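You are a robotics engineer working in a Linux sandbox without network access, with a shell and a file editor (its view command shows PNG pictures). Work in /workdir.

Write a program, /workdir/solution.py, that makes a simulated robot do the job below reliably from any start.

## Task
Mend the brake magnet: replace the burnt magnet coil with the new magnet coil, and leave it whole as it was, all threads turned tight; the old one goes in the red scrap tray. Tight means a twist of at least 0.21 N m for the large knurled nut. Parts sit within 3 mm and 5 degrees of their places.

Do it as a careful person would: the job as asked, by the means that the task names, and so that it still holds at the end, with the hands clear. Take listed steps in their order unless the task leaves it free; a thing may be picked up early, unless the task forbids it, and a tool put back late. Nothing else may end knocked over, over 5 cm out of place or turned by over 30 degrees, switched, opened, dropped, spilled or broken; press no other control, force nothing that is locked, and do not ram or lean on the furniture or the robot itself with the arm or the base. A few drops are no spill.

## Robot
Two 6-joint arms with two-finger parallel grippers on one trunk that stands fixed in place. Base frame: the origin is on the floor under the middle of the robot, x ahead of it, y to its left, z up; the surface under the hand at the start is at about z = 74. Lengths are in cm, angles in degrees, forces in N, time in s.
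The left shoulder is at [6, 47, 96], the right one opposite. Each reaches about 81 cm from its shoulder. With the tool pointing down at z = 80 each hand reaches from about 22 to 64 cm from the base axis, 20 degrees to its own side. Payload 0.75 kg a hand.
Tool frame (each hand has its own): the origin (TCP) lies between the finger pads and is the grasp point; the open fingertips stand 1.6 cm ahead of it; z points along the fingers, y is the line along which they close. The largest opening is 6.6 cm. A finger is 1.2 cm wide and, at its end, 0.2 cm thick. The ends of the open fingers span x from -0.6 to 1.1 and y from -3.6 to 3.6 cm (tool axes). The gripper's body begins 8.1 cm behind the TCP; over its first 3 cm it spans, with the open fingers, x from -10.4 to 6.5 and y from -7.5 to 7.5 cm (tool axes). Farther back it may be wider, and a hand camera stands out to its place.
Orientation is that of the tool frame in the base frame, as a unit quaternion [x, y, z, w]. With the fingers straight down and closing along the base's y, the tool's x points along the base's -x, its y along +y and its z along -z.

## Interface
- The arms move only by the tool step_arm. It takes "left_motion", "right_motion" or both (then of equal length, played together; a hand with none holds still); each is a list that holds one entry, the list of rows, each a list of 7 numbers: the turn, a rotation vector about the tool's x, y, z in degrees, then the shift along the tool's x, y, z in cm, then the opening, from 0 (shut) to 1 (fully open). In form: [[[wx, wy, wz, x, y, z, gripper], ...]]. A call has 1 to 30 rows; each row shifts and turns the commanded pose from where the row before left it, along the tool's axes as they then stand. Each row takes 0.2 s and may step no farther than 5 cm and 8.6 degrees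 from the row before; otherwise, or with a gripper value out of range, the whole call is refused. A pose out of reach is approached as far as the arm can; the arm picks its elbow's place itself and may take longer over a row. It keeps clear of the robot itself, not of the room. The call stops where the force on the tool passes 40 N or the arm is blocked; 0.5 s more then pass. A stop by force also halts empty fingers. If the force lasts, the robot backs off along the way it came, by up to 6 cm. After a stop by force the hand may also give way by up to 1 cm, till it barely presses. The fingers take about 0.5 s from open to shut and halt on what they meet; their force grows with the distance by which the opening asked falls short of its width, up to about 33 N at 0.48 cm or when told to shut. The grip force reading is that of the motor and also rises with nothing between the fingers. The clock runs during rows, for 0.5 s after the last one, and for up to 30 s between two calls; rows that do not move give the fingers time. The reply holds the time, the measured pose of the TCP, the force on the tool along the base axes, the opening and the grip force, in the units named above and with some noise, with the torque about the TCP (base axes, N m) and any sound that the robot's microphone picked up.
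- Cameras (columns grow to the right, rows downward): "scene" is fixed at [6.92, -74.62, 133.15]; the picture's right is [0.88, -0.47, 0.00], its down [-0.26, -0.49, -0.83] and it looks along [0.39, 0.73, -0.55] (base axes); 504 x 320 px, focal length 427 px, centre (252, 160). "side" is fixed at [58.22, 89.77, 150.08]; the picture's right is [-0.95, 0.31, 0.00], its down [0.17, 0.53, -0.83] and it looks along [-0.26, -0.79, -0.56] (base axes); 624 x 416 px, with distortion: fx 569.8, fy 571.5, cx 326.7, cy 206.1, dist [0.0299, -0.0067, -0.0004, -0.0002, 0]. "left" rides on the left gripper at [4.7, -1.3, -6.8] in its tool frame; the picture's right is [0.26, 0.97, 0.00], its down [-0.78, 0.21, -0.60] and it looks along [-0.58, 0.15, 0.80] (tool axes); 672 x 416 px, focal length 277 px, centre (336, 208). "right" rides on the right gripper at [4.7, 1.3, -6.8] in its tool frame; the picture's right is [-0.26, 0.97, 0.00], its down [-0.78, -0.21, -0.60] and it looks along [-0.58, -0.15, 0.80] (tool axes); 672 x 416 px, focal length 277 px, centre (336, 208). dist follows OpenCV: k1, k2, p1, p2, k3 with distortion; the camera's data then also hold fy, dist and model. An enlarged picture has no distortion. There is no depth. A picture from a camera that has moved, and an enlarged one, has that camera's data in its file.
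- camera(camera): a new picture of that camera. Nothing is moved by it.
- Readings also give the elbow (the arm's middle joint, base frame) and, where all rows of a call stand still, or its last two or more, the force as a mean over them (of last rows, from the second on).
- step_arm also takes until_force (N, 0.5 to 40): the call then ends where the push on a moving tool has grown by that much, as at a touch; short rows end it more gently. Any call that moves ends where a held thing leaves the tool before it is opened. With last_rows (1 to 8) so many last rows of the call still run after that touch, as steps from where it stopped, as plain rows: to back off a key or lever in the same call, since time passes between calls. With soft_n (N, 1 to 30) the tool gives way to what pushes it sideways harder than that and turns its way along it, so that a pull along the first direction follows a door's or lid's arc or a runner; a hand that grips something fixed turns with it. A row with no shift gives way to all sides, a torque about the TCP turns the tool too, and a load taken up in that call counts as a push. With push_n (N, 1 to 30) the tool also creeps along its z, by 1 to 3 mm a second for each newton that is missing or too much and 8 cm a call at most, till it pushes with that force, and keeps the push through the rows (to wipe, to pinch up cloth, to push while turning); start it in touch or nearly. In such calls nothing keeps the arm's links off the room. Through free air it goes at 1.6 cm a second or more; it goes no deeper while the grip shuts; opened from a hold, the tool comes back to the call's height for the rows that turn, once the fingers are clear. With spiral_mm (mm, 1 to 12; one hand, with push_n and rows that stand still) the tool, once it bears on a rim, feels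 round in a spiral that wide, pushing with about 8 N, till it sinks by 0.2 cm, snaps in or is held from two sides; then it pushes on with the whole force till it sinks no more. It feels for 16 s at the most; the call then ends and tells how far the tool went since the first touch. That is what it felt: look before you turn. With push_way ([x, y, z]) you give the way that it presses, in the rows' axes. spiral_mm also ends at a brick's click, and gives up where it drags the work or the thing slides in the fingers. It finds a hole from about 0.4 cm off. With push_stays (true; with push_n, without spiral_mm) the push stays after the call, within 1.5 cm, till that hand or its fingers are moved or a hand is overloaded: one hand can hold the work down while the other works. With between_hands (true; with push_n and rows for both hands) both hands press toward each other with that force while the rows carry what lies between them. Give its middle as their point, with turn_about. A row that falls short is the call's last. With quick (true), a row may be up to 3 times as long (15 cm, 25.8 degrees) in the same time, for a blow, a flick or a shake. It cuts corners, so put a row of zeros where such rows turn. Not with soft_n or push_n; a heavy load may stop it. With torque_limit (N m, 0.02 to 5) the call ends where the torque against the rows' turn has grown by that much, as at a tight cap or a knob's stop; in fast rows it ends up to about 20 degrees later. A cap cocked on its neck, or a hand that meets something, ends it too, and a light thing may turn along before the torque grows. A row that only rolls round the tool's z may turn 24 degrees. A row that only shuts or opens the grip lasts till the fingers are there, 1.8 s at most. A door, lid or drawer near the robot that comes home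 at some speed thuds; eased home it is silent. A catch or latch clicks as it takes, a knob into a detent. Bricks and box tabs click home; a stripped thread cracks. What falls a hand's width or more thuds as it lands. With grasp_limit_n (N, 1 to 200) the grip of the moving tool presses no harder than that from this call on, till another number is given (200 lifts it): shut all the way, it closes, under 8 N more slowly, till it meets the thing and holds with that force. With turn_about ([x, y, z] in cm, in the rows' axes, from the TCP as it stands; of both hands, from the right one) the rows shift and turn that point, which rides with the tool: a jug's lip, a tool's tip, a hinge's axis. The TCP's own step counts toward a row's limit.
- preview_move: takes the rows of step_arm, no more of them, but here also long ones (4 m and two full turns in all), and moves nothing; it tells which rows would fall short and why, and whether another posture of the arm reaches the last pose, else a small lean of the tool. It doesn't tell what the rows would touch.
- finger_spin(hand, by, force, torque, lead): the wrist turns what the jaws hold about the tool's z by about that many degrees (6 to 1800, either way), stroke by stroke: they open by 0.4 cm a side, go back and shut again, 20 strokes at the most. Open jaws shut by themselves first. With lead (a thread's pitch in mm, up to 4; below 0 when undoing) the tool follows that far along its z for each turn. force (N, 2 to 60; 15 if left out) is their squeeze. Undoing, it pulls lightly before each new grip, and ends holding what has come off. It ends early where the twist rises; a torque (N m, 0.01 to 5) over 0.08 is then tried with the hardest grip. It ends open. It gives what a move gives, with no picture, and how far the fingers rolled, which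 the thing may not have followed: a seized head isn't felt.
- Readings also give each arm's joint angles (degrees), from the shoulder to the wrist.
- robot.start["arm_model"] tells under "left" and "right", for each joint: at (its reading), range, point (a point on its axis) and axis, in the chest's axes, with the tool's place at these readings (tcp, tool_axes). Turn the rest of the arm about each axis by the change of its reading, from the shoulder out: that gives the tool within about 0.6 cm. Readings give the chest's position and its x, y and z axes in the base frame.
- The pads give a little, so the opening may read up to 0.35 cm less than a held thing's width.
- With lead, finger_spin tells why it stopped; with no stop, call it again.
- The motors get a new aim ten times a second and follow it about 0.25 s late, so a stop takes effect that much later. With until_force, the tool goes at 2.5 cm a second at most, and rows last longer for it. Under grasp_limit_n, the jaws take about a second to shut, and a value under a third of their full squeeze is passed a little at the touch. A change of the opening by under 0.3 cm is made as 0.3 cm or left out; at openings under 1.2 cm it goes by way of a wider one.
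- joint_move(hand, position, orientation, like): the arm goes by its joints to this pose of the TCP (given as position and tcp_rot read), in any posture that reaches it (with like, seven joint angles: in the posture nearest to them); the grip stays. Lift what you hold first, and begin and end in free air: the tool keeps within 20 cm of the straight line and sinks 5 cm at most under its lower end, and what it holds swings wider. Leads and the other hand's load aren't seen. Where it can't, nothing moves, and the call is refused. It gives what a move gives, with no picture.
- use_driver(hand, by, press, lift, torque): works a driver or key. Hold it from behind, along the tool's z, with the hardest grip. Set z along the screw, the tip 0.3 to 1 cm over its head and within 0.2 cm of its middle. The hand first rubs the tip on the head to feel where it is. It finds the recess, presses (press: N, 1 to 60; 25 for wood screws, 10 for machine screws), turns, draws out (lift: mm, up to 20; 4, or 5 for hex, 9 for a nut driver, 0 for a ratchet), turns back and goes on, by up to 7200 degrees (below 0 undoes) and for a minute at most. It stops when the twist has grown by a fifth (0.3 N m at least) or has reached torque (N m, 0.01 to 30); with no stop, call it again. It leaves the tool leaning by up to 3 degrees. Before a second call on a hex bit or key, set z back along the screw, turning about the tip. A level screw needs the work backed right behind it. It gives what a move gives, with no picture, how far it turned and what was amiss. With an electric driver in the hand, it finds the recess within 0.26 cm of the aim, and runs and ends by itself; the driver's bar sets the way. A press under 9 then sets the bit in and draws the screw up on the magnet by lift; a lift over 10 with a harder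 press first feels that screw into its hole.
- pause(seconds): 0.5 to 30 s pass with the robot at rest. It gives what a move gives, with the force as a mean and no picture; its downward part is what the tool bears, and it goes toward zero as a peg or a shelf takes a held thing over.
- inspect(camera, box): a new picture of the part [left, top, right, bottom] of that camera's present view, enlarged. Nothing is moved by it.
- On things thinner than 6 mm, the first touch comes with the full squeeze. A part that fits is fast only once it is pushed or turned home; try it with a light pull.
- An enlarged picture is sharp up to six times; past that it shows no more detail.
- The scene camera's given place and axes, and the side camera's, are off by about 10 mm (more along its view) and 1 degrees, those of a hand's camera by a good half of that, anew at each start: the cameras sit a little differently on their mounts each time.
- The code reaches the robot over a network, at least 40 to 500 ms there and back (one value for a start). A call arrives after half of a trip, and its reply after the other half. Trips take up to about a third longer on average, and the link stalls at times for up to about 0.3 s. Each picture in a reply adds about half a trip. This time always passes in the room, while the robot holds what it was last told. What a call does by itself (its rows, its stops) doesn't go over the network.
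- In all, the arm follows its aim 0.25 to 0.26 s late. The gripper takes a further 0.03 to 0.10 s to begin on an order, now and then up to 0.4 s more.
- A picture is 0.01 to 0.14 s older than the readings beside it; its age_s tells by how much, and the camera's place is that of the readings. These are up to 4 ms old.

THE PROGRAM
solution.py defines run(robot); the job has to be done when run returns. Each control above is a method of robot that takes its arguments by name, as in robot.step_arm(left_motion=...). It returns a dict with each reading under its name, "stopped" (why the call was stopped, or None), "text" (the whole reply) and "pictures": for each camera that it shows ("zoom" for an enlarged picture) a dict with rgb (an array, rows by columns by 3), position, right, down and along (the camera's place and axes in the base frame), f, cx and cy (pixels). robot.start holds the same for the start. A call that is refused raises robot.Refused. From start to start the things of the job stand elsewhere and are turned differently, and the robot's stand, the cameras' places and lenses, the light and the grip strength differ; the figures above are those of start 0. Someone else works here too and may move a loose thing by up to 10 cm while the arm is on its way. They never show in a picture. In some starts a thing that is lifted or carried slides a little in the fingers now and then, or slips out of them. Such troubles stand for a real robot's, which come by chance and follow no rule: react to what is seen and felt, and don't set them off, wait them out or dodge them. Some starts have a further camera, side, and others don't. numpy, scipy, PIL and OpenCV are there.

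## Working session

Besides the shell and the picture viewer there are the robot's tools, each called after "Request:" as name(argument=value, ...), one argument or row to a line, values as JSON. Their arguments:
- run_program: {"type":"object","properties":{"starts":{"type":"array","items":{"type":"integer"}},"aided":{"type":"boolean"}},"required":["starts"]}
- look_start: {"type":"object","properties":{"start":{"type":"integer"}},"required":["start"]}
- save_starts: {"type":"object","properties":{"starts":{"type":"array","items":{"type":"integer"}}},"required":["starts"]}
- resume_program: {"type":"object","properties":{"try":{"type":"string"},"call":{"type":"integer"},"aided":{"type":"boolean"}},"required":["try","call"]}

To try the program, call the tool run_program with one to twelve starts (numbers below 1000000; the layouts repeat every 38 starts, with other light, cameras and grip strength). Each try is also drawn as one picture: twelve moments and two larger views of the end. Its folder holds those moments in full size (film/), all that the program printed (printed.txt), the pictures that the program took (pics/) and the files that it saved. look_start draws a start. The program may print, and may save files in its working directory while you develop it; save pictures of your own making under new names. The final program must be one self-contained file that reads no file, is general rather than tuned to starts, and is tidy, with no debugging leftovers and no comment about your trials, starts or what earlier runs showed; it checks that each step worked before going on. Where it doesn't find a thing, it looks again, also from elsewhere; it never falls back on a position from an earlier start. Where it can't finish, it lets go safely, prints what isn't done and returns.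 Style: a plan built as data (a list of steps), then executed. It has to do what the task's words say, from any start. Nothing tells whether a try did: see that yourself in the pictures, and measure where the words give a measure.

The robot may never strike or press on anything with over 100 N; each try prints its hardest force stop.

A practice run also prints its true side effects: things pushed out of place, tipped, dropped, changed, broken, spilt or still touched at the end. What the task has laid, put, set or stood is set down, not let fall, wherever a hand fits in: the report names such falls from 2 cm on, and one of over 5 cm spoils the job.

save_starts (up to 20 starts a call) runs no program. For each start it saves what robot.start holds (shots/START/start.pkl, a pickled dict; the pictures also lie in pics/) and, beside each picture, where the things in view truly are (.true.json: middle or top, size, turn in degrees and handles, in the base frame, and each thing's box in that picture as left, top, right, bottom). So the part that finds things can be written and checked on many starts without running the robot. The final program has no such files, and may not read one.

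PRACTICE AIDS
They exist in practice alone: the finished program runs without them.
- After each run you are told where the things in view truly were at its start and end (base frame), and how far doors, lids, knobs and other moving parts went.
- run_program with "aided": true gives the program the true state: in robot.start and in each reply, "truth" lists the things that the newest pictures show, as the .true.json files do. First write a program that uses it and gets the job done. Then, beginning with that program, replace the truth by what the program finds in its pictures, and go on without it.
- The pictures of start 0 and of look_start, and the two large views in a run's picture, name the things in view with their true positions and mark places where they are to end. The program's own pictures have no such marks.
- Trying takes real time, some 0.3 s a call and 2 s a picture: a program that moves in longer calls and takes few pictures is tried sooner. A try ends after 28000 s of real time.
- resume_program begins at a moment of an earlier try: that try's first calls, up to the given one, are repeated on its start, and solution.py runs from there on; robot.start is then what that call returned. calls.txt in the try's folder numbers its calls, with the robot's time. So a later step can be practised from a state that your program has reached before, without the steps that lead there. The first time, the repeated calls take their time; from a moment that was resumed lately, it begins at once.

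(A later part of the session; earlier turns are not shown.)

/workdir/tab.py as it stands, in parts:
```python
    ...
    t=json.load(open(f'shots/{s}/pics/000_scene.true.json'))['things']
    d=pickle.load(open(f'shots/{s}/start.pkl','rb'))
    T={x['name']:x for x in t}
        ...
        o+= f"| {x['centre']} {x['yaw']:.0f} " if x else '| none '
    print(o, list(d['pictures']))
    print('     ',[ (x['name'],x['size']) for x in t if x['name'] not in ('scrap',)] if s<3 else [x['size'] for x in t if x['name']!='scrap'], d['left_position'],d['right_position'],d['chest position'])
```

```bash
cd /workdir; mkdir -p v; cat > mont.py <<'E'
import pickle,numpy as np,cv2,sys
def mont(ims,cols,name,scale=1):
    h=max(i.shape[0] for i in ims);w=max(i.shape[1] for i in ims)
    rows=(len(ims)+cols-1)//cols
    M=np.zeros((rows*h,cols*w,3),np.uint8)
    for k,i in enumerate(ims):
        M[k//cols*h:k//cols*h+i.shape[0],k%cols*w:k%cols*w+i.shape[1]]=i
    if scale!=1: M=cv2.resize(M,None,fx=scale,fy=scale,interpolation=cv2.INTER_AREA)
    cv2.imwrite(name,M[:,:,::-1])
if __name__=='__main__':
    for cam in ['scene','side','left']:
        for a in (0,12,24):
            ims=[]
            for s in range(a,a+12):
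                d=pickle.load(open(f'shots/{s}/start.pkl','rb'))
                im=d['pictures'][cam]['rgb'].copy()
                cv2.putText(im,str(s),(5,20),0,.7,(255,255,0),2)
                ims.append(im)
            mont(ims,3,f'v/{cam}{a}.png')
E
python3 mont.py; python3 -c "
import pickle
for s in range(38):
    d=pickle.load(open(f'/workdir/shots/{s}/start.pkl','rb'))
    print(s,[(c,p['position'].round(0).tolist(),p['rgb'].shape[:2],p['f'],'dist' in p) for c,p in d['pictures'].items() if c in('scene','side')], d['pictures']['left']['f'],d['pictures']['left']['rgb'].shape,'dist' in d['pictures']['left'],d['arm_model']['left']['point'][0])
"
```

```text
0 [('scene', [7.0, -75.0, 133.0], (320, 504), 427.1, False), ('side', [58.0, 90.0, 150.0], (416, 624), 569.8, True)] 277.3 (416, 672, 3) False [6.0, 47.0, -4.8]
1 [('scene', [13.0, -68.0, 136.0], (320, 504), 439.6, False), ('side', [-24.0, -72.0, 221.0], (416, 624), 569.8, True)] 277.3 (416, 672, 3) False [6.0, 47.0, -4.8]
2 [('scene', [-14.0, -44.0, 142.0], (320, 504), 439.6, False), ('side', [57.0, -56.0, 142.0], (416, 624), 474.3, True)] 277.3 (416, 672, 3) False [6.0, 47.0, -4.81]
3 [('scene', [-23.0, 75.0, 215.0], (320, 504), 439.6, False), ('side', [-21.0, -81.0, 215.0], (416, 624), 569.8, True)] 277.3 (416, 672, 3) False [6.0, 47.0, -4.81]
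4 [('scene', [6.0, 66.0, 143.0], (320, 504), 384.8, False), ('side', [-46.0, 143.0, 226.0], (416, 624), 569.8, True)] 277.3 (416, 672, 3) False [6.0, 47.0, -4.81]
5 [('scene', [17.0, -62.0, 138.0], (320, 504), 439.6, False), ('side', [-5.0, -122.0, 177.0], (416, 624), 569.8, True)] 277.3 (416, 672, 3) False [6.0, 47.0, -4.8]
6 [('scene', [45.0, 62.0, 142.0], (320, 504), 319.5, False), ('side', [-21.0, 74.0, 217.0], (416, 624), 569.8, True)] 277.3 (416, 672, 3) False [6.0, 47.0, -4.8]
7 [('scene', [63.0, -37.0, 159.0], (320, 504), 366.6, False), ('side', [14.0, 5.0, 171.0], (416, 624), 516.1, True)] 277.3 (416, 672, 3) False [6.0, 47.0, -4.8]
8 [('scene', [5.0, 99.0, 151.0], (320, 504), 439.6, False), ('side', [67.0, 68.0, 134.0], (416, 624), 503.4, True)] 277.3 (416, 672, 3) False [6.0, 47.0, -4.8]
9 [('scene', [15.0, -51.0, 139.0], (320, 504), 439.6, False), ('side', [24.0, 80.0, 139.0], (416, 624), 448.7, True)] 277.3 (416, 672, 3) False [6.0, 47.0, -4.8]
10 [('scene', [-19.0, 54.0, 133.0], (320, 504), 427.9, False), ('side', [-31.0, -120.0, 170.0], (416, 624), 569.8, True)] 277.3 (416, 672, 3) False [6.0, 47.0, -4.81]
11 [('scene', [22.0, 70.0, 140.0], (320, 504), 415.7, False), ('side', [-1.0, -76.0, 160.0], (416, 624), 569.8, True)] 277.3 (416, 672, 3) False [6.0, 47.0, -4.8]
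12 [('scene', [-68.0, -134.0, 205.0], (320, 504), 439.6, False), ('side', [39.0, -36.0, 161.0], (416, 624), 429.8, True)] 277.3 (416, 672, 3) False [6.0, 47.0, -4.8]
13 [('scene', [20.0, 75.0, 131.0], (320, 504), 439.6, False), ('side', [66.0, -105.0, 190.0], (416, 624), 569.8, True)] 277.3 (416, 672, 3) False [6.0, 47.0, -4.8]
14 [('scene', [53.0, -107.0, 183.0], (320, 504), 439.6, False), ('side', [8.0, 6.0, 168.0], (416, 624), 509.0, True)] 277.3 (416, 672, 3) False [6.0, 47.0, -4.8]
15 [('scene', [61.0, 57.0, 155.0], (320, 504), 428.3, False), ('side', [8.0, 20.0, 168.0], (416, 624), 532.9, True)] 277.3 (416, 672, 3) False [6.0, 47.0, -4.81]
16 [('scene', [-16.0, 47.0, 139.0], (320, 504), 380.1, False), ('side', [-23.0, -97.0, 156.0], (416, 624), 569.8, True)] 277.3 (416, 672, 3) False [6.0, 47.0, -4.81]
17 [('scene', [9.0, -62.0, 133.0], (320, 504), 415.1, False), ('side', [63.0, 73.0, 133.0], (416, 624), 452.0, True)] 277.3 (416, 672, 3) False [6.0, 47.0, -4.8]
18 [('scene', [43.0, 63.0, 144.0], (320, 504), 356.7, False), ('side', [9.0, -3.0, 168.0], (416, 624), 569.8, True)] 277.3 (416, 672, 3) False [6.0, 47.0, -4.8]
19 [('scene', [-12.0, -26.0, 153.0], (320, 504), 385.2, False), ('side', [-49.0, 88.0, 203.0], (416, 624), 569.8, True)] 277.3 (416, 672, 3) False [6.0, 47.0, -4.8]
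20 [('scene', [7.0, -43.0, 154.0], (320, 504), 439.6, False), ('side', [66.0, 36.0, 154.0], (416, 624), 503.1, True)] 277.3 (416, 672, 3) False [6.0, 47.0, -4.8]
21 [('scene', [-1.0, -71.0, 171.0], (320, 504), 439.6, False), ('side', [54.0, -53.0, 147.0], (416, 624), 469.0, True)] 277.3 (416, 672, 3) False [6.0, 47.0, -4.8]
22 [('scene', [22.0, 82.0, 135.0], (320, 504), 344.9, False), ('side', [-36.0, 127.0, 175.0], (416, 624), 569.8, True)] 277.3 (416, 672, 3) False [6.0, 47.0, -4.81]
23 [('scene', [40.0, 107.0, 157.0], (320, 504), 439.6, False), ('side', [-41.0, -156.0, 192.0], (416, 624), 569.8, True)] 277.3 (416, 672, 3) False [6.0, 47.0, -4.8]
24 [('scene', [17.0, 76.0, 132.0], (320, 504), 439.6, False), ('side', [18.0, -33.0, 159.0], (416, 624), 569.8, True)] 277.3 (416, 672, 3) False [6.0, 47.0, -4.8]
25 [('scene', [48.0, 78.0, 137.0], (320, 504), 373.2, False), ('side', [-64.0, 151.0, 202.0], (416, 624), 569.8, True)] 277.3 (416, 672, 3) False [6.0, 47.0, -4.8]
26 [('scene', [57.0, -66.0, 139.0], (320, 504), 389.0, False), ('side', [-4.0, 3.0, 204.0], (416, 624), 569.8, True)] 277.3 (416, 672, 3) False [6.0, 47.0, -4.81]
27 [('scene', [18.0, 75.0, 135.0], (320, 504), 367.5, False), ('side', [59.0, -56.0, 135.0], (416, 624), 446.2, True)] 277.3 (416, 672, 3) False [6.0, 47.0, -4.81]
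28 [('scene', [8.0, 75.0, 184.0], (320, 504), 439.6, False), ('side', [2.0, -43.0, 150.0], (416, 624), 569.8, True)] 277.3 (416, 672, 3) False [6.0, 47.0, -4.8]
29 [('scene', [-6.0, 62.0, 190.0], (320, 504), 439.6, False), ('side', [46.0, -49.0, 162.0], (416, 624), 431.1, True)] 277.3 (416, 672, 3) False [6.0, 47.0, -4.81]
30 [('scene', [12.0, -74.0, 178.0], (320, 504), 439.6, False), ('side', [64.0, -53.0, 150.0], (416, 624), 491.4, True)] 277.3 (416, 672, 3) False [6.0, 47.0, -4.8]
31 [('scene', [-24.0, 92.0, 207.0], (320, 504), 439.6, False), ('side', [11.0, -61.0, 152.0], (416, 624), 469.8, True)] 277.3 (416, 672, 3) False [6.0, 47.0, -4.81]
32 [('scene', [-13.0, -34.0, 143.0], (320, 504), 439.6, False), ('side', [-52.0, -78.0, 189.0], (416, 624), 569.8, True)] 277.3 (416, 672, 3) False [6.0, 47.0, -4.8]
33 [('scene', [-6.0, 37.0, 154.0], (320, 504), 388.0, False), ('side', [7.0, -77.0, 114.0], (416, 624), 530.9, True)] 277.3 (416, 672, 3) False [6.0, 47.0, -4.81]
34 [('scene', [44.0, 61.0, 139.0], (320, 504), 377.2, False), ('side', [-18.0, -98.0, 201.0], (416, 624), 569.8, True)] 277.3 (416, 672, 3) False [6.0, 47.0, -4.81]
35 [('scene', [22.0, -57.0, 153.0], (320, 504), 412.4, False), ('side', [-2.0, 92.0, 207.0], (416, 624), 569.8, True)] 277.3 (416, 672, 3) False [6.0, 47.0, -4.81]
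36 [('scene', [66.0, 54.0, 164.0], (320, 504), 408.3, False), ('side', [-14.0, 86.0, 225.0], (416, 624), 569.8, True)] 277.3 (416, 672, 3) False [6.0, 47.0, -4.8]
37 [('scene', [17.0, -77.0, 136.0], (320, 504), 439.6, False), ('side', [29.0, 91.0, 161.0], (416, 624), 569.8, True)] 277.3 (416, 672, 3) False [6.0, 47.0, -4.81]
```

View /workdir/v/scene0.png

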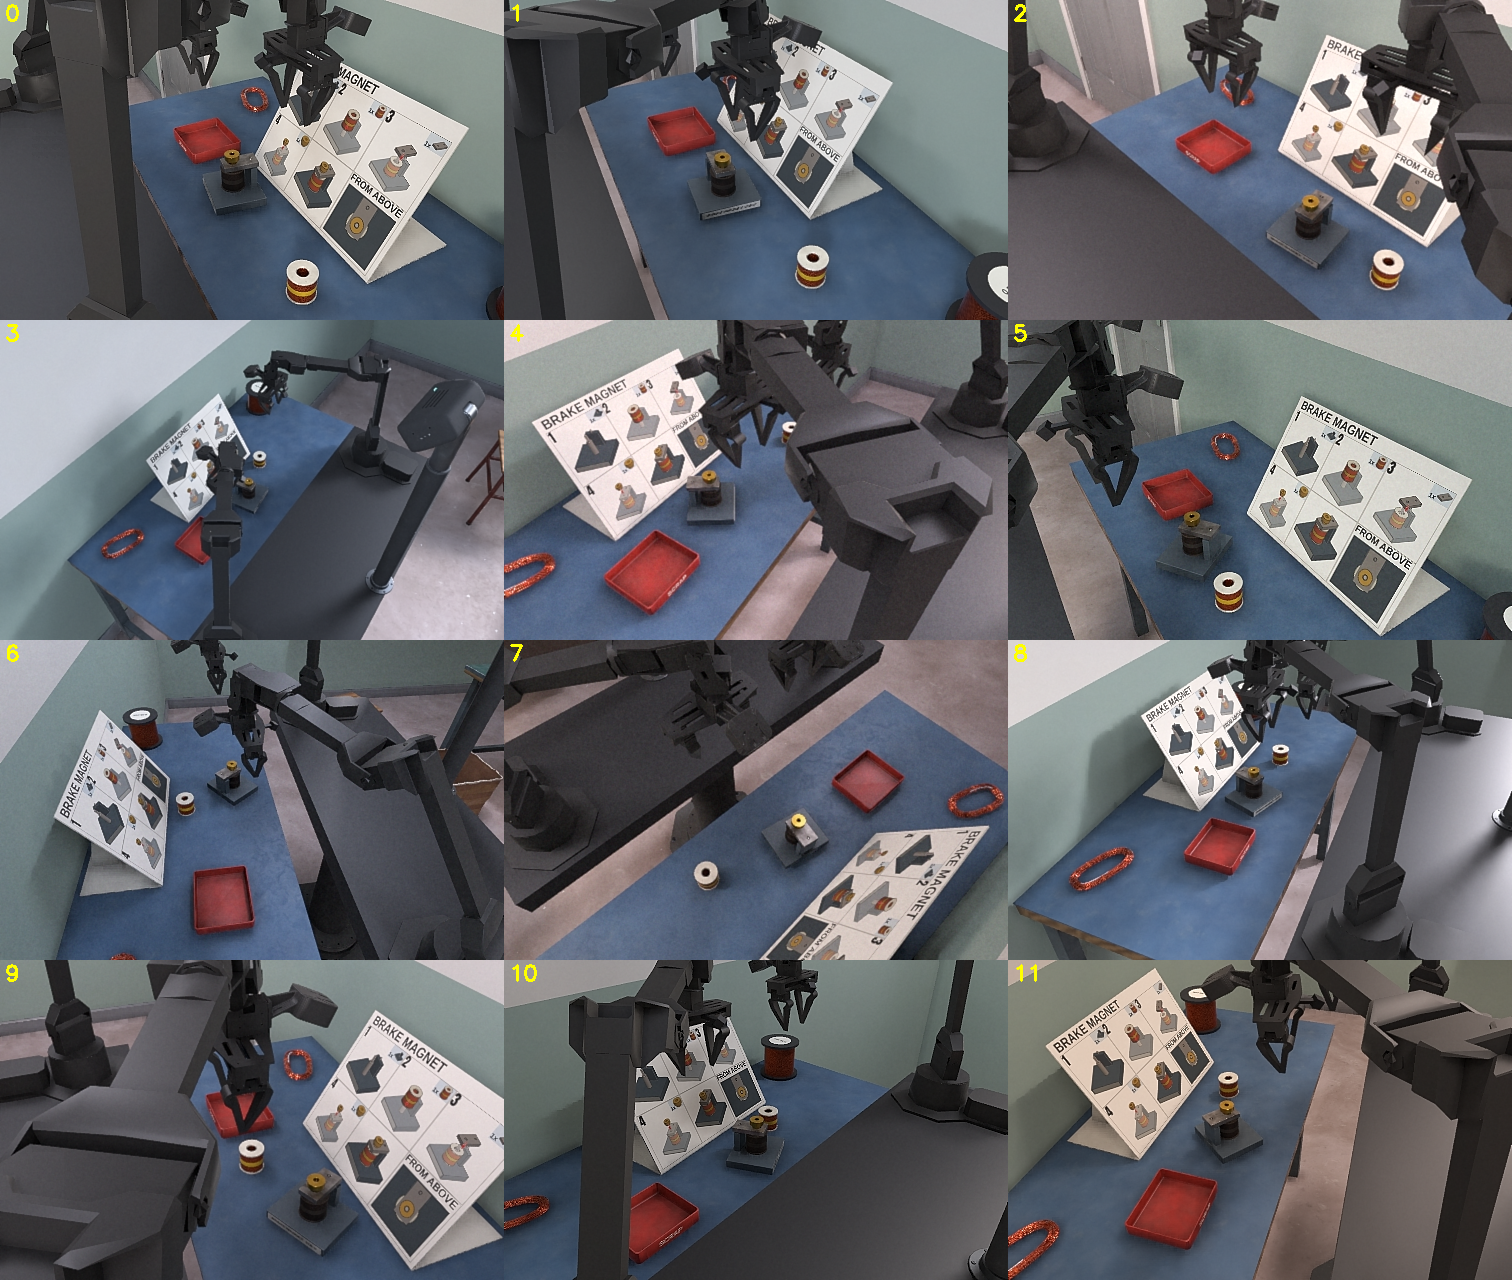

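View /workdir/v/left0.png

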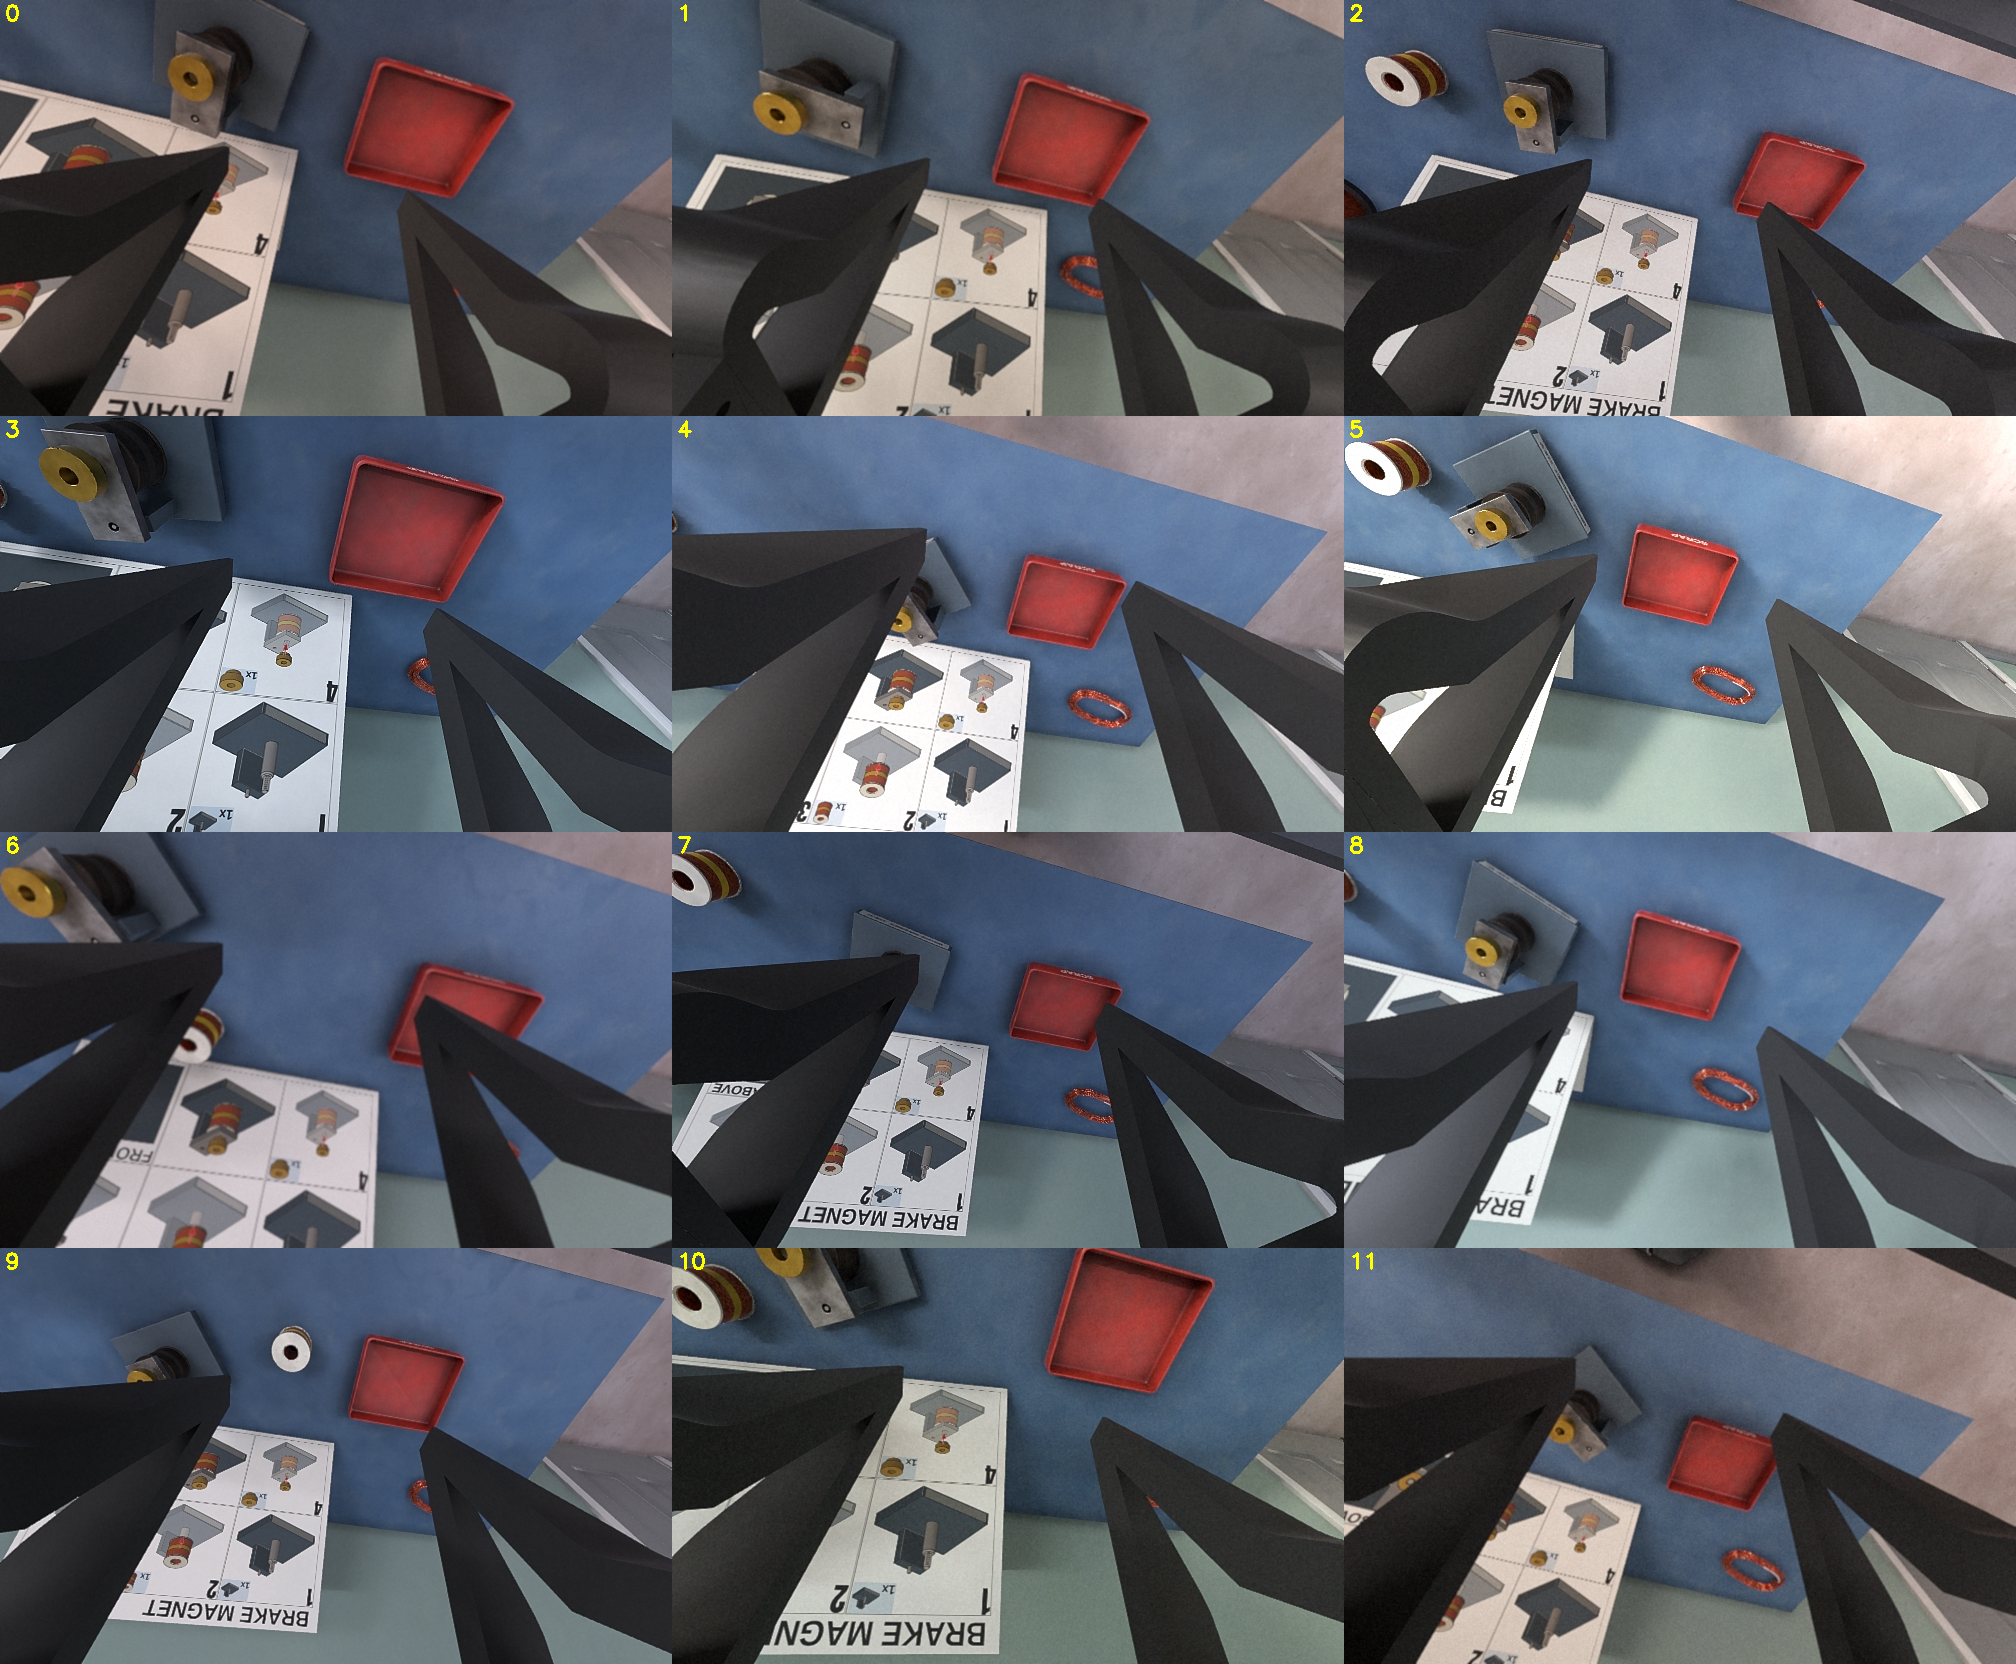

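```bash
cd /workdir; cat > solution.py <<'E'
import numpy as np, pickle, time
from scipy.spatial.transform import Rotation as Rot
LOG=[]
def pose(r,h): return np.array(r[h+'_position'],float), Rot.from_quat(r[h+'_tcp_rot']).as_matrix()
def down(yaw): return Rot.from_euler('z',yaw,degrees=True).as_matrix()@np.diag([-1.,1,-1])
class A:
    def __init__(s,robot,h):
        s.r=robot;s.h=h;s.p,s.R=pose(robot.start,h);s.g=1
    def go(s,p,R,g=None,step=3,still=0,**k):
        if g is not None: s.g=g
        p=np.array(p,float)
        w=Rot.from_matrix(s.R.T@R).as_rotvec()
        n=int(max(1,np.ceil(np.linalg.norm(p-s.p)/step),np.ceil(np.degrees(np.linalg.norm(w))/8)))
        rows=[];Rc=s.R
        for i in range(n):
            rows.append([*np.degrees(w/n),*(Rc.T@(p-s.p)/n),s.g]);Rc=Rc@Rot.from_rotvec(w/n).as_matrix()
        rows+=[[0,0,0,0,0,0,s.g]]*still
        r=s.r.step_arm(**{s.h+'_motion':[[list(map(float,x)) for x in rows]]},**k)
        s.p,s.R=p,R
        pm,Rm=pose(r,s.h)
        print('cmd',p.round(2),'err',(pm-p).round(2),'rot',np.degrees(Rot.from_matrix(Rm@R.T).as_rotvec()).round(2),r['stopped'],r[s.h+'_force'],r['time'],list(r.get('pictures',{})))
        LOG.append(('move',r));s.last=r
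        return r
def run(robot):
    T={t['name']:t for t in robot.start['truth']} if isinstance(robot.start['truth'],list) else print(robot.start['truth'])
    c=np.array(T['large knurled nut']['centre'])
    a=A(robot,'right');l=A(robot,'left')
    r=l.go([30,25,102],down(0));print(r['text']);print({k:v for k,v in r.items() if k not in('text','pictures')})
    def pic(box=None):
        r=robot.camera(camera='right') if box is None else robot.inspect(camera='right',box=box)
        LOG.append(('pic',r,a.last));return r
    a.go([c[0],c[1],98],down(0))
    a.go([c[0],c[1],98],down(0))
    r=pic();print(r['text']);print({k:v for k,v in r.items() if k not in('text','pictures')})
    a.go([c[0],c[1],92],down(0))
    pic()
    r=pic([236,20,436,220]);print(r['text'],r['pictures']['zoom']['rgb'].shape,{k:v for k,v in r['pictures']['zoom'].items() if k!='rgb'})
    a.go([c[0],c[1],88],down(0))
    pic()
    r=pic([168,0,504,208]);print(r['text'],r['pictures']['zoom']['rgb'].shape)
    for g in (0.5,0,1):
        a.go([c[0],c[1],88],down(0),g=g,still=3);pic()
    for y in (45,90,-45):
        a.go([c[0],c[1],92],down(y));pic()
    a.go([c[0],c[1],92],down(0))
    for d in ([.1,0,0],[.2,0,0],[.3,0,0],[.5,0,0],[.3,0,0],[0,0,0],[0,.2,0],[0,.4,0],[0,.6,0],[0,0,0],[0,0,.2],[0,0,.4],[0,0,.6],[0,0,1],[0,0,.5],[0,0,0]):
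        a.go(np.array([c[0],c[1],92])+d,down(0))
    pickle.dump(LOG,open('log.pkl','wb'))
E
```

```text
(no output)
```

Request:
run_program(
  starts=[0],
  aided=true,
)

```text
start 0: the program ran to its end; ended at 36 s after 39 calls; force stops 0; side effects: none; picture: runs/003_start0/film.png
truly, at the start (base frame, cm): brake magnet frame middle [36.7, -4.9, 78.7], turned -99.0 degrees; new magnet coil middle [35.1, -34.6, 76.5], turned 129.0 degrees; yoke plate middle [38.2, -5.2, 81.8], turned -99.0 degrees; large knurled nut middle [36.7, -4.9, 83.4], turned -99.0 degrees; burnt magnet coil middle [36.7, -4.9, 78.7], turned -99.0 degrees; scrap top [39.5, 17.0, 74.4], turned -90.0 degrees; leaflet middle [55.3, -17.5, 87.3], turned -90.0 degrees; red scrap tray middle [39.5, 17.0, 75.5], turned -90.0 degrees
truly, at the end (base frame, cm): brake magnet frame middle [36.7, -4.9, 78.7], turned -99.0 degrees; new magnet coil middle [35.1, -34.6, 76.5], turned 129.0 degrees; yoke plate middle [38.2, -5.2, 81.8], turned -99.0 degrees; large knurled nut middle [36.7, -4.9, 83.4], turned -99.0 degrees; burnt magnet coil middle [36.7, -4.9, 78.7], turned -99.0 degrees; scrap top [39.5, 17.0, 74.4], turned -90.0 degrees; leaflet middle [55.3, -17.5, 87.3], turned -90.0 degrees; red scrap tray middle [39.5, 17.0, 75.5], turned -90.0 degrees; tied wire hank middle [62.6, 34.0, 74.6], turned -110.0 degrees
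]), 'f': 576.9, 'cx': 336.0, 'cy': 391.0, 'age_s': 0.04}
cmd [36.7 -4.9 88. ] err [ 0.19 -0.08  0.63] rot [ 0.23 -0.46 -0.11] None [0.3, 0.7, 2.4] 7.4 []
2.00 times; it has an f, cx and cy of its own (416, 672, 3)
cmd [36.7 -4.9 88. ] err [ 0.18 -0.1   0.42] rot [ 0.11 -0.34 -0.11] None [-1.6, -4.2, 0.6] 9.3 []
cmd [36.7 -4.9 88. ] err [ 0.12 -0.21  0.38] rot [-0.23 -0.23 -0.11] None [-4.9, -5.6, 0.3] 11.0 []
cmd [36.7 -4.9 88. ] err [ 0.06 -0.16  0.33] rot [-0.11 -0.11  0.  ] None [3.7, 4.0, 0.8] 13.4 []
cmd [36.7 -4.9 92. ] err [-0.02 -0.22 -1.42] rot [-1.54  0.73 -0.33] None [1.5, 2.3, -4.6] 15.3 []
cmd [36.7 -4.9 92. ] err [ 0.08 -0.13 -1.08] rot [-1.3   0.49 -0.49] None [3.0, 3.9, -3.0] 17.3 []
cmd [36.7 -4.9 92. ] err [ 0.07 -0.07 -0.95] rot [-1.16  0.48  0.08] None [7.0, 9.5, -0.9] 21.5 []
cmd [36.7 -4.9 92. ] err [ 0.1  -0.05 -0.92] rot [-1.03  0.34 -0.34] None [6.5, 6.8, -0.4] 23.4 []
cmd [36.8 -4.9 92. ] err [-0.   -0.05 -0.9 ] rot [-1.03  0.34 -0.34] None [1.4, 2.1, -2.2] 24.2 []
cmd [36.9 -4.9 92. ] err [-0.09 -0.04 -0.89] rot [-1.03  0.23 -0.23] None [-0.5, -0.2, -2.5] 25.0 []
cmd [37.  -4.9 92. ] err [-0.19 -0.05 -0.86] rot [-1.03  0.34 -0.11] None [-1.1, -1.0, -3.9] 25.8 []
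cmd [37.2 -4.9 92. ] err [-0.21 -0.03 -0.62] rot [-0.8   0.11  0.  ] None [-2.8, -3.1, -2.1] 26.6 []
cmd [37.  -4.9 92. ] err [ 0.   -0.04 -0.61] rot [-0.8   0.11  0.  ] None [2.9, 3.9, 0.8] 27.4 []
cmd [36.7 -4.9 92. ] err [ 0.26 -0.11 -0.72] rot [-0.92  0.23 -0.11] None [6.9, 10.3, 1.7] 28.2 []
cmd [36.7 -4.7 92. ] err [ 0.13 -0.19 -0.7 ] rot [-0.92  0.11 -0.11] None [-1.6, -3.6, -2.9] 29.0 []
cmd [36.7 -4.5 92. ] err [ 0.24 -0.16 -0.23] rot [-0.57 -0.11 -0.11] None [-5.1, -6.4, -1.9] 29.8 []
cmd [36.7 -4.3 92. ] err [ 0.16 -0.14  0.03] rot [-0.34 -0.34 -0.11] None [-6.9, -8.5, -1.0] 30.6 []
cmd [36.7 -4.9 92. ] err [-0.08  0.13 -0.76] rot [-0.92  0.11  0.  ] None [6.8, 9.1, 0.0] 31.4 []
cmd [36.7 -4.9 92.2] err [ 0.    0.07 -0.94] rot [-0.92  0.23  0.  ] None [5.7, 7.9, -1.8] 32.2 []
cmd [36.7 -4.9 92.4] err [ 0.   -0.03 -1.12] rot [-1.15  0.34  0.  ] None [2.2, 5.2, -1.8] 33.0 []
cmd [36.7 -4.9 92.6] err [-0.05 -0.15 -1.32] rot [-1.38  0.46  0.  ] None [2.1, 2.4, -4.8] 33.8 []
cmd [36.7 -4.9 93. ] err [-0.03 -0.14 -1.35] rot [-1.49  0.57  0.  ] None [1.0, 1.4, -4.3] 34.6 []
cmd [36.7 -4.9 92.5] err [ 0.   -0.05 -0.93] rot [-1.15  0.34  0.  ] None [7.9, 11.7, 0.5] 35.4 []
cmd [36.7 -4.9 92. ] err [ 0.06  0.04 -0.57] rot [-0.8   0.11  0.  ] None [6.3, 7.8, 0.5] 36.2 []
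```

```bash
cd /workdir; ls runs/003_start0 runs/003_start0/*/; head -60 runs/003_start0/printed.txt | cut -c1-900; head -20 runs/003_start0/calls.txt | cut -c1-300
```

```text
runs/003_start0:
calls.txt
film
film.png
log.pkl
pics
printed.txt
solution.py

runs/003_start0/film/:
00_0s.png
01_5s.png
02_5s.png
03_11s.png
04_17s.png
05_17s.png
06_23s.png
07_23s.png
08_29s.png
09_35s.png
10_35s.png
11_36s.png

runs/003_start0/pics/:
000_left.json
000_left.png
000_right.json
000_right.png
000_scene.json
000_scene.png
000_side.json
000_side.png
004_right.json
004_right.png
007_right.json
007_right.png
008_zoom.json
008_zoom.png
010_right.json
010_right.png
011_zoom.json
011_zoom.png
013_right.json
013_right.png
016_right.json
016_right.png
018_right.json
018_right.png
020_right.json
020_right.png
023_right.json
023_right.png
025_right.json
025_right.png
cmd [ 30.  25. 102.] err [-0.03  0.19  0.05] rot [0.   0.23 0.  ] None [5.1, -4.4, 2.2] 2.0 []
time: 2.0
left_position: [29.97, 25.19, 102.05]
left_tcp_rot: [0.0, 1.0, 0.0, -0.002]
left_force: [5.1, -4.4, 2.2]
left_ft_torque: [0.1, 0.04, 0.0]
left_gripper_width: 6.6
left_gripper_force: 0.0
left_joint angles: [42.2, -6.0, 0.0, 104.5, 0.2, 81.7, 42.1]
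left_elbow: [8.11, 45.1, 126.48]
right_position: [39.81, -24.17, 102.61]
right_tcp_rot: [-0.002, 1.0, -0.004, -0.006]
right_force: [-0.4, -0.3, -0.9]
right_ft_torque: [0.01, -0.05, -0.02]
right_gripper_width: 6.6
right_gripper_force: 0.0
right_joint angles: [34.0, 10.2, 0.0, 83.4, 0.0, 87.3, 33.8]
right_elbow: [15.18, -40.8, 124.5]
left joints allow a turn about the tool's z of: [210.0, -130.0]
chest position: [-0.01, 0.02, 95.98]
chest axes: [[1.0, 0.0, 0.0], [0.0, 1.0, 0.0], [0.0, 0.0, 1.0]]
{'stopped': None, 'time': 2.0, 'left_position': [29.97, 25.19, 102.05], 'left_tcp_rot': [0.0, 1.0, 0.0, -0.002], 'left_force': [5.1, -4.4, 2.2], 'left_ft_torque': [0.1, 0.04, 0.0], 'left_gripper_width': 6.6, 'left_gripper_force': 0.0, 'left_joint angles': [42.2, -6.0, 0.0, 104.5, 0.2, 81.7, 42.1], 'left_elbow': [8.11, 45.1, 126.48], 'right_position': [39.81, -24.17, 102.61], 'right_tcp_rot': [-0.002, 1.0, -0.004, -0.006], 'right_force': [-0.4, -0.3, -0.9], 'right_ft_torque': [0.01, -0.05, -0.02], 'right_gripper_width': 6.6, 'right_gripper_force': 0.0, 'right_joint angles': [34.0, 10.2, 0.0, 83.4, 0.0, 87.3, 33.8], 'right_elbow': [15.18, -40.8, 124.5], "left joints allow a turn about the tool's z of": [210.0, -130.0], 'chest position': [-0.01, 0.02, 95.98], 'chest axes': [[1.0, 0.0, 0.0], [0.0, 1.0, 0.0], [0.0, 0.0, 1.0]], 'truth': [{'name': 'brake magnet frame', 'centre': [36.7, -4.9, 78
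cmd [36.7 -4.9 98. ] err [ 0.1  -0.08  0.01] rot [-0.34  0.    0.23] None [-2.7, -3.8, -0.9] 4.1 []
cmd [36.7 -4.9 98. ] err [ 0.17 -0.02  0.01] rot [-0.11 -0.23  0.23] None [1.1, 3.5, 2.3] 5.0 []
taken
{'stopped': None, 'taken': '', 'truth': [{'name': 'brake magnet frame', 'centre': [36.7, -4.9, 78.7], 'size': [13.0, 11.0, 9.5], 'yaw': -99.0, 'tilt': 0, 'foot_top_z': [74.0, 83.5]}, {'name': 'new magnet coil', 'centre': [35.1, -34.6, 76.5], 'size': [5.1, 5.1, 5.0], 'yaw': 129.0, 'tilt': 0, 'foot_top_z': [74.0, 79.0]}, {'name': 'yoke plate', 'centre': [38.2, -5.2, 81.8], 'size': [4.0, 7.5, 1.1], 'yaw': -99.0, 'tilt': 0, 'foot_top_z': [81.3, 82.4]}, {'name': 'large knurled nut', 'centre': [36.7, -4.9, 83.4], 'size': [3.2, 3.0, 2.0], 'yaw': -99.0, 'tilt': 0, 'foot_top_z': [82.4, 84.4]}, {'name': 'burnt magnet coil', 'centre': [36.7, -4.9, 78.7], 'size': [5.1, 5.1, 5.0], 'yaw': -99.0, 'tilt': 0, 'foot_top_z': [76.2, 81.2]}, {'name': 'scrap', 'top': [39.5, 17.0, 74.4], 'size': [14.4, 12.4], 'yaw': -90.0}, {'name': 'leaflet', 'centre': [55.3, -17.5, 87.3], 'size': [42.0, 19.3, 26.5], 'yaw': -
cmd [36.7 -4.9 92. ] err [ 0.2  -0.03  0.6 ] rot [ 0.34 -0.46 -0.11] None [0.7, 0.8, 2.6] 6.1 []
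2.08 times; it has an f, cx and cy of its own (416, 672, 3) {'position': array([32.03, -3.61, 99.35]), 'right': array([0.257 , 0.9665, 0.0049]), 'down': array([ 0.7706, -0.2079,  0.6025]), 'along': array([ 0.5833, -0.1511, -0.7981]), 'f': 576.9, 'cx': 336.0, 'cy': 391.0, 'age_s': 0.04}
cmd [36.7 -4.9 88. ] err [ 0.19 -0.08  0.63] rot [ 0.23 -0.46 -0.11] None [0.3, 0.7, 2.4] 7.4 []
2.00 times; it has an f, cx and cy of its own (416, 672, 3)
cmd [36.7 -4.9 88. ] err [ 0.18 -0.1   0.42] rot [ 0.11 -0.34 -0.11] None [-1.6, -4.2, 0.6] 9.3 []
cmd [36.7 -4.9 88. ] err [ 0.12 -0.21  0.38] rot [-0.23 -0.23 -0.11] None [-4.9, -5.6, 0.3] 11.0 []
cmd [36.7 -4.9 88. ] err [ 0.06 -0.16  0.33] rot [-0.11 -0.11  0.  ] None [3.7, 4.0, 0.8] 13.4 []
cmd [36.7 -4.9 92. ] err [-0.02 -0.22 -1.42] rot [-1.54  0.73 -0.33] None [1.5, 2.3, -4.6] 15.3 []
cmd [36.7 -4.9 92. ] err [ 0.08 -0.13 -1.08] rot [-1.3   0.49 -0.49] None [3.0, 3.9, -3.0] 17.3 []
cmd [36.7 -4.9 92. ] err [ 0.07 -0.07 -0.95] rot [-1.16  0.48  0.08] None [7.0, 9.5, -0.9] 21.5 []
cmd [36.7 -4.9 92. ] err [ 0.1  -0.05 -0.92] rot [-1.03  0.34 -0.34] None [6.5, 6.8, -0.4] 23.4 []
cmd [36.8 -4.9 92. ] err [-0.   -0.05 -0.9 ] rot [-1.03  0.34 -0.34] None [1.4, 2.1, -2.2] 24.2 []
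cmd [36.9 -4.9 92. ] err [-0.09 -0.04 -0.89] rot [-1.03  0.23 -0.23] None [-0.5, -0.2, -2.5] 25.0 []
cmd [37.  -4.9 92. ] err [-0.19 -0.05 -0.86] rot [-1.03  0.34 -0.11] None [-1.1, -1.0, -3.9] 25.8 []
cmd [37.2 -4.9 92. ] err [-0.21 -0.03 -0.62] rot [-0.8   0.11  0.  ] None [-2.8, -3.1, -2.1] 26.6 []
cmd [37.  -4.9 92. ] err [ 0.   -0.04 -0.61] rot [-0.8   0.11  0.  ] None [2.9, 3.9, 0.8] 27.4 []
cmd [36.7 -4.9 92. ] err [ 0.26 -0.11 -0.72] rot [-0.92  0.23 -0.11] None [6.9, 10.3, 1.7] 28.2 []
cmd [36.7 -4.7 92. ] err [ 0.13 -0.19 -0.7 ] rot [-0.92  0.11 -0.11] None [-1.6, -3.6, -2.9] 29.0 []
cmd [36.7 -4.5 92. ] err [ 0.24 -0.16 -0.23] rot [-0.57 -0.11 -0.11] None [-5.1, -6.4, -1.9] 29.8 []
cmd [36.7 -4.3 92. ] err [ 0.16 -0.14  0.03] rot [-0.34 -0.34 -0.11] None [-6.9, -8.5, -1.0] 30.6 []
cmd [36.7 -4.9 92. ] err [-0.08  0.13 -0.76] rot [-0.92  0.11  0.  ] None [6.8, 9.1, 0.0] 31.4 []
cmd [36.7 -4.9 92.2] err [ 0.    0.07 -0.94] rot [-0.92  0.23  0.  ] None [5.7, 7.9, -1.8] 32.2 []
cmd [36.7 -4.9 92.4] err [ 0.   -0.03 -1.12] rot [-1.15  0.34  0.  ] None [2.2, 5.2, -1.8] 33.0 []
cmd [36.7 -4.9 92.6] err [-0.05 -0.15 -1.32] rot [-1.38  0.46  0.  ] None [2.1, 2.4, -4.8] 33.8 []
cmd [36.7 -4.9 93. ] err [-0.03 -0.14 -1.35] rot [-1.49  0.57  0.  ] None [1.0, 1.4, -4.3] 34.6 []
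cmd [36.7 -4.9 92.5] err [ 0.   -0.05 -0.93] rot [-1.15  0.34  0.  ] None [7.9, 11.7, 0.5] 35.4 []
cmd [36.7 -4.9 92. ] err [ 0.06  0.04 -0.57] rot [-0.8   0.11  0.  ] None [6.3, 7.8, 0.5] 36.2 []
1 2.0 s step_arm
2 4.1 s step_arm
3 5.0 s step_arm
4 5.0 s camera
5 6.1 s step_arm
6 6.2 s camera
7 6.3 s inspect
8 7.4 s step_arm
9 7.5 s camera
10 7.6 s inspect
11 9.3 s step_arm
12 9.4 s camera
13 11.0 s step_arm
14 11.1 s camera
15 13.4 s step_arm
16 13.5 s camera
17 15.3 s step_arm
18 15.4 s camera
19 17.3 s step_arm
20 17.4 s camera
```

```bash
cd /workdir; cat > m2.py <<'E'
import sys,glob,cv2
from mont import mont
# usage: m2.py out cols scale files...
out,cols,scale=sys.argv[1],int(sys.argv[2]),float(sys.argv[3])
ims=[]
for f in sys.argv[4:]:
    im=cv2.imread(f)[:,:,::-1].copy(); cv2.putText(im,f.split('/')[-1][:-4],(4,14),0,.5,(0,255,0),1); ims.append(im)
mont(ims,cols,out,scale)
E
P=runs/003_start0/pics; python3 m2.py v/a.png 3 0.85 $P/004_right.png $P/007_right.png $P/008_zoom.png $P/010_right.png $P/011_zoom.png $P/013_right.png $P/016_right.png $P/020_right.png $P/023_right.png
```

```text
(no output)
```

View /workdir/v/a.png

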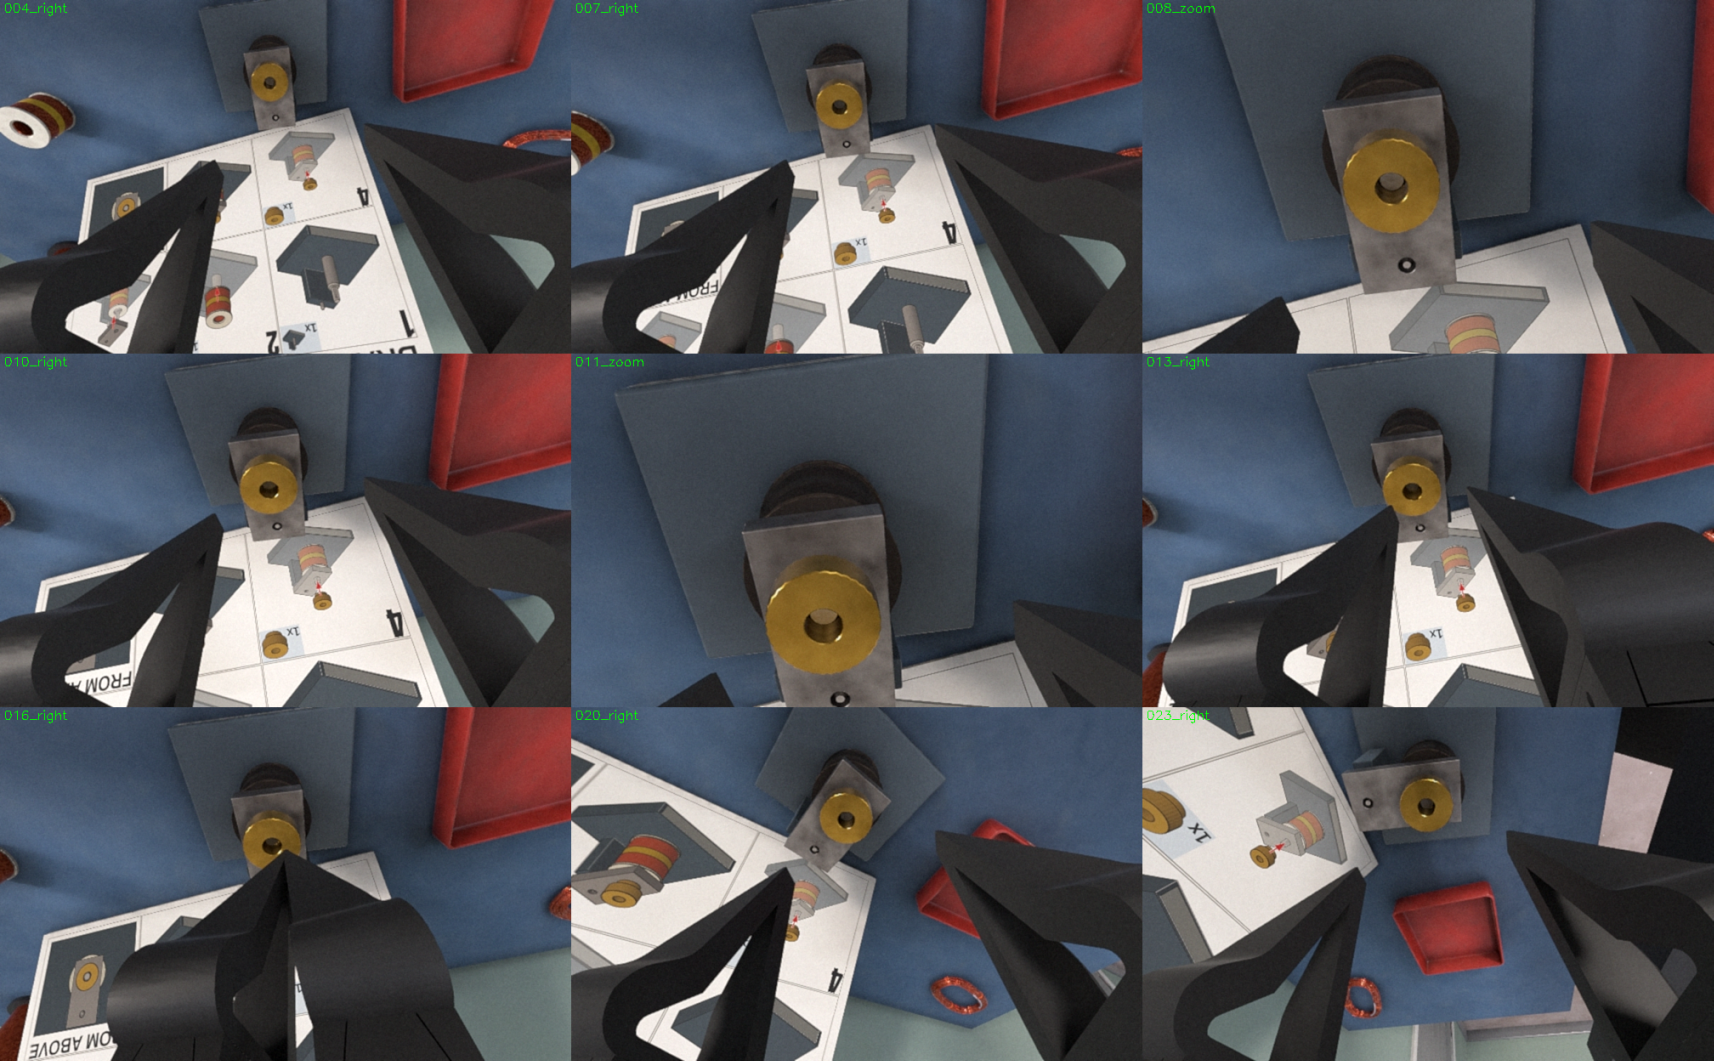

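```bash
cd /workdir; cat > ov.py <<'E'
import pickle,numpy as np,cv2
from mont import mont
L=pickle.load(open('runs/003_start0/log.pkl','rb'))
pics=[(list(x[1]['pictures'].values())[0],x[2]) for x in L if x[0]=='pic']
def proj(p,X):
    d=X-p['position'];z=d@p['along'];return np.c_[p['cx']+p['f']*(d@p['right'])/z,p['cy']+p['f']*(d@p['down'])/z]
a=np.radians(-9);Rm=np.array([[np.cos(a),-np.sin(a),0],[np.sin(a),np.cos(a),0],[0,0,1]]);t=np.array([36.7,-4.9,74])
def rect(x0,x1,y0,y1,z):return np.array([[x0,y0,z],[x1,y0,z],[x1,y1,z],[x0,y1,z]])
th=np.linspace(0,6.283,30)
shapes=[rect(-5.5,5.5,-6.5,6.5,2.2),rect(-2.2,5.3,-2,2,8.4),np.c_[1.5*np.cos(th),1.5*np.sin(th),th*0+10.4]]
ims=[]
for p,r in pics:
    im=p['rgb'].copy()
    for s in shapes: cv2.polylines(im,[proj(p,s@Rm.T+t).round().astype(np.int32)],True,(0,255,0),1)
    ims.append(im)
mont([ims[i] for i in (0,2,3,8,9,10)],3,'v/a.png',.85)
E
python3 ov.py
```

```text
(no output)
```

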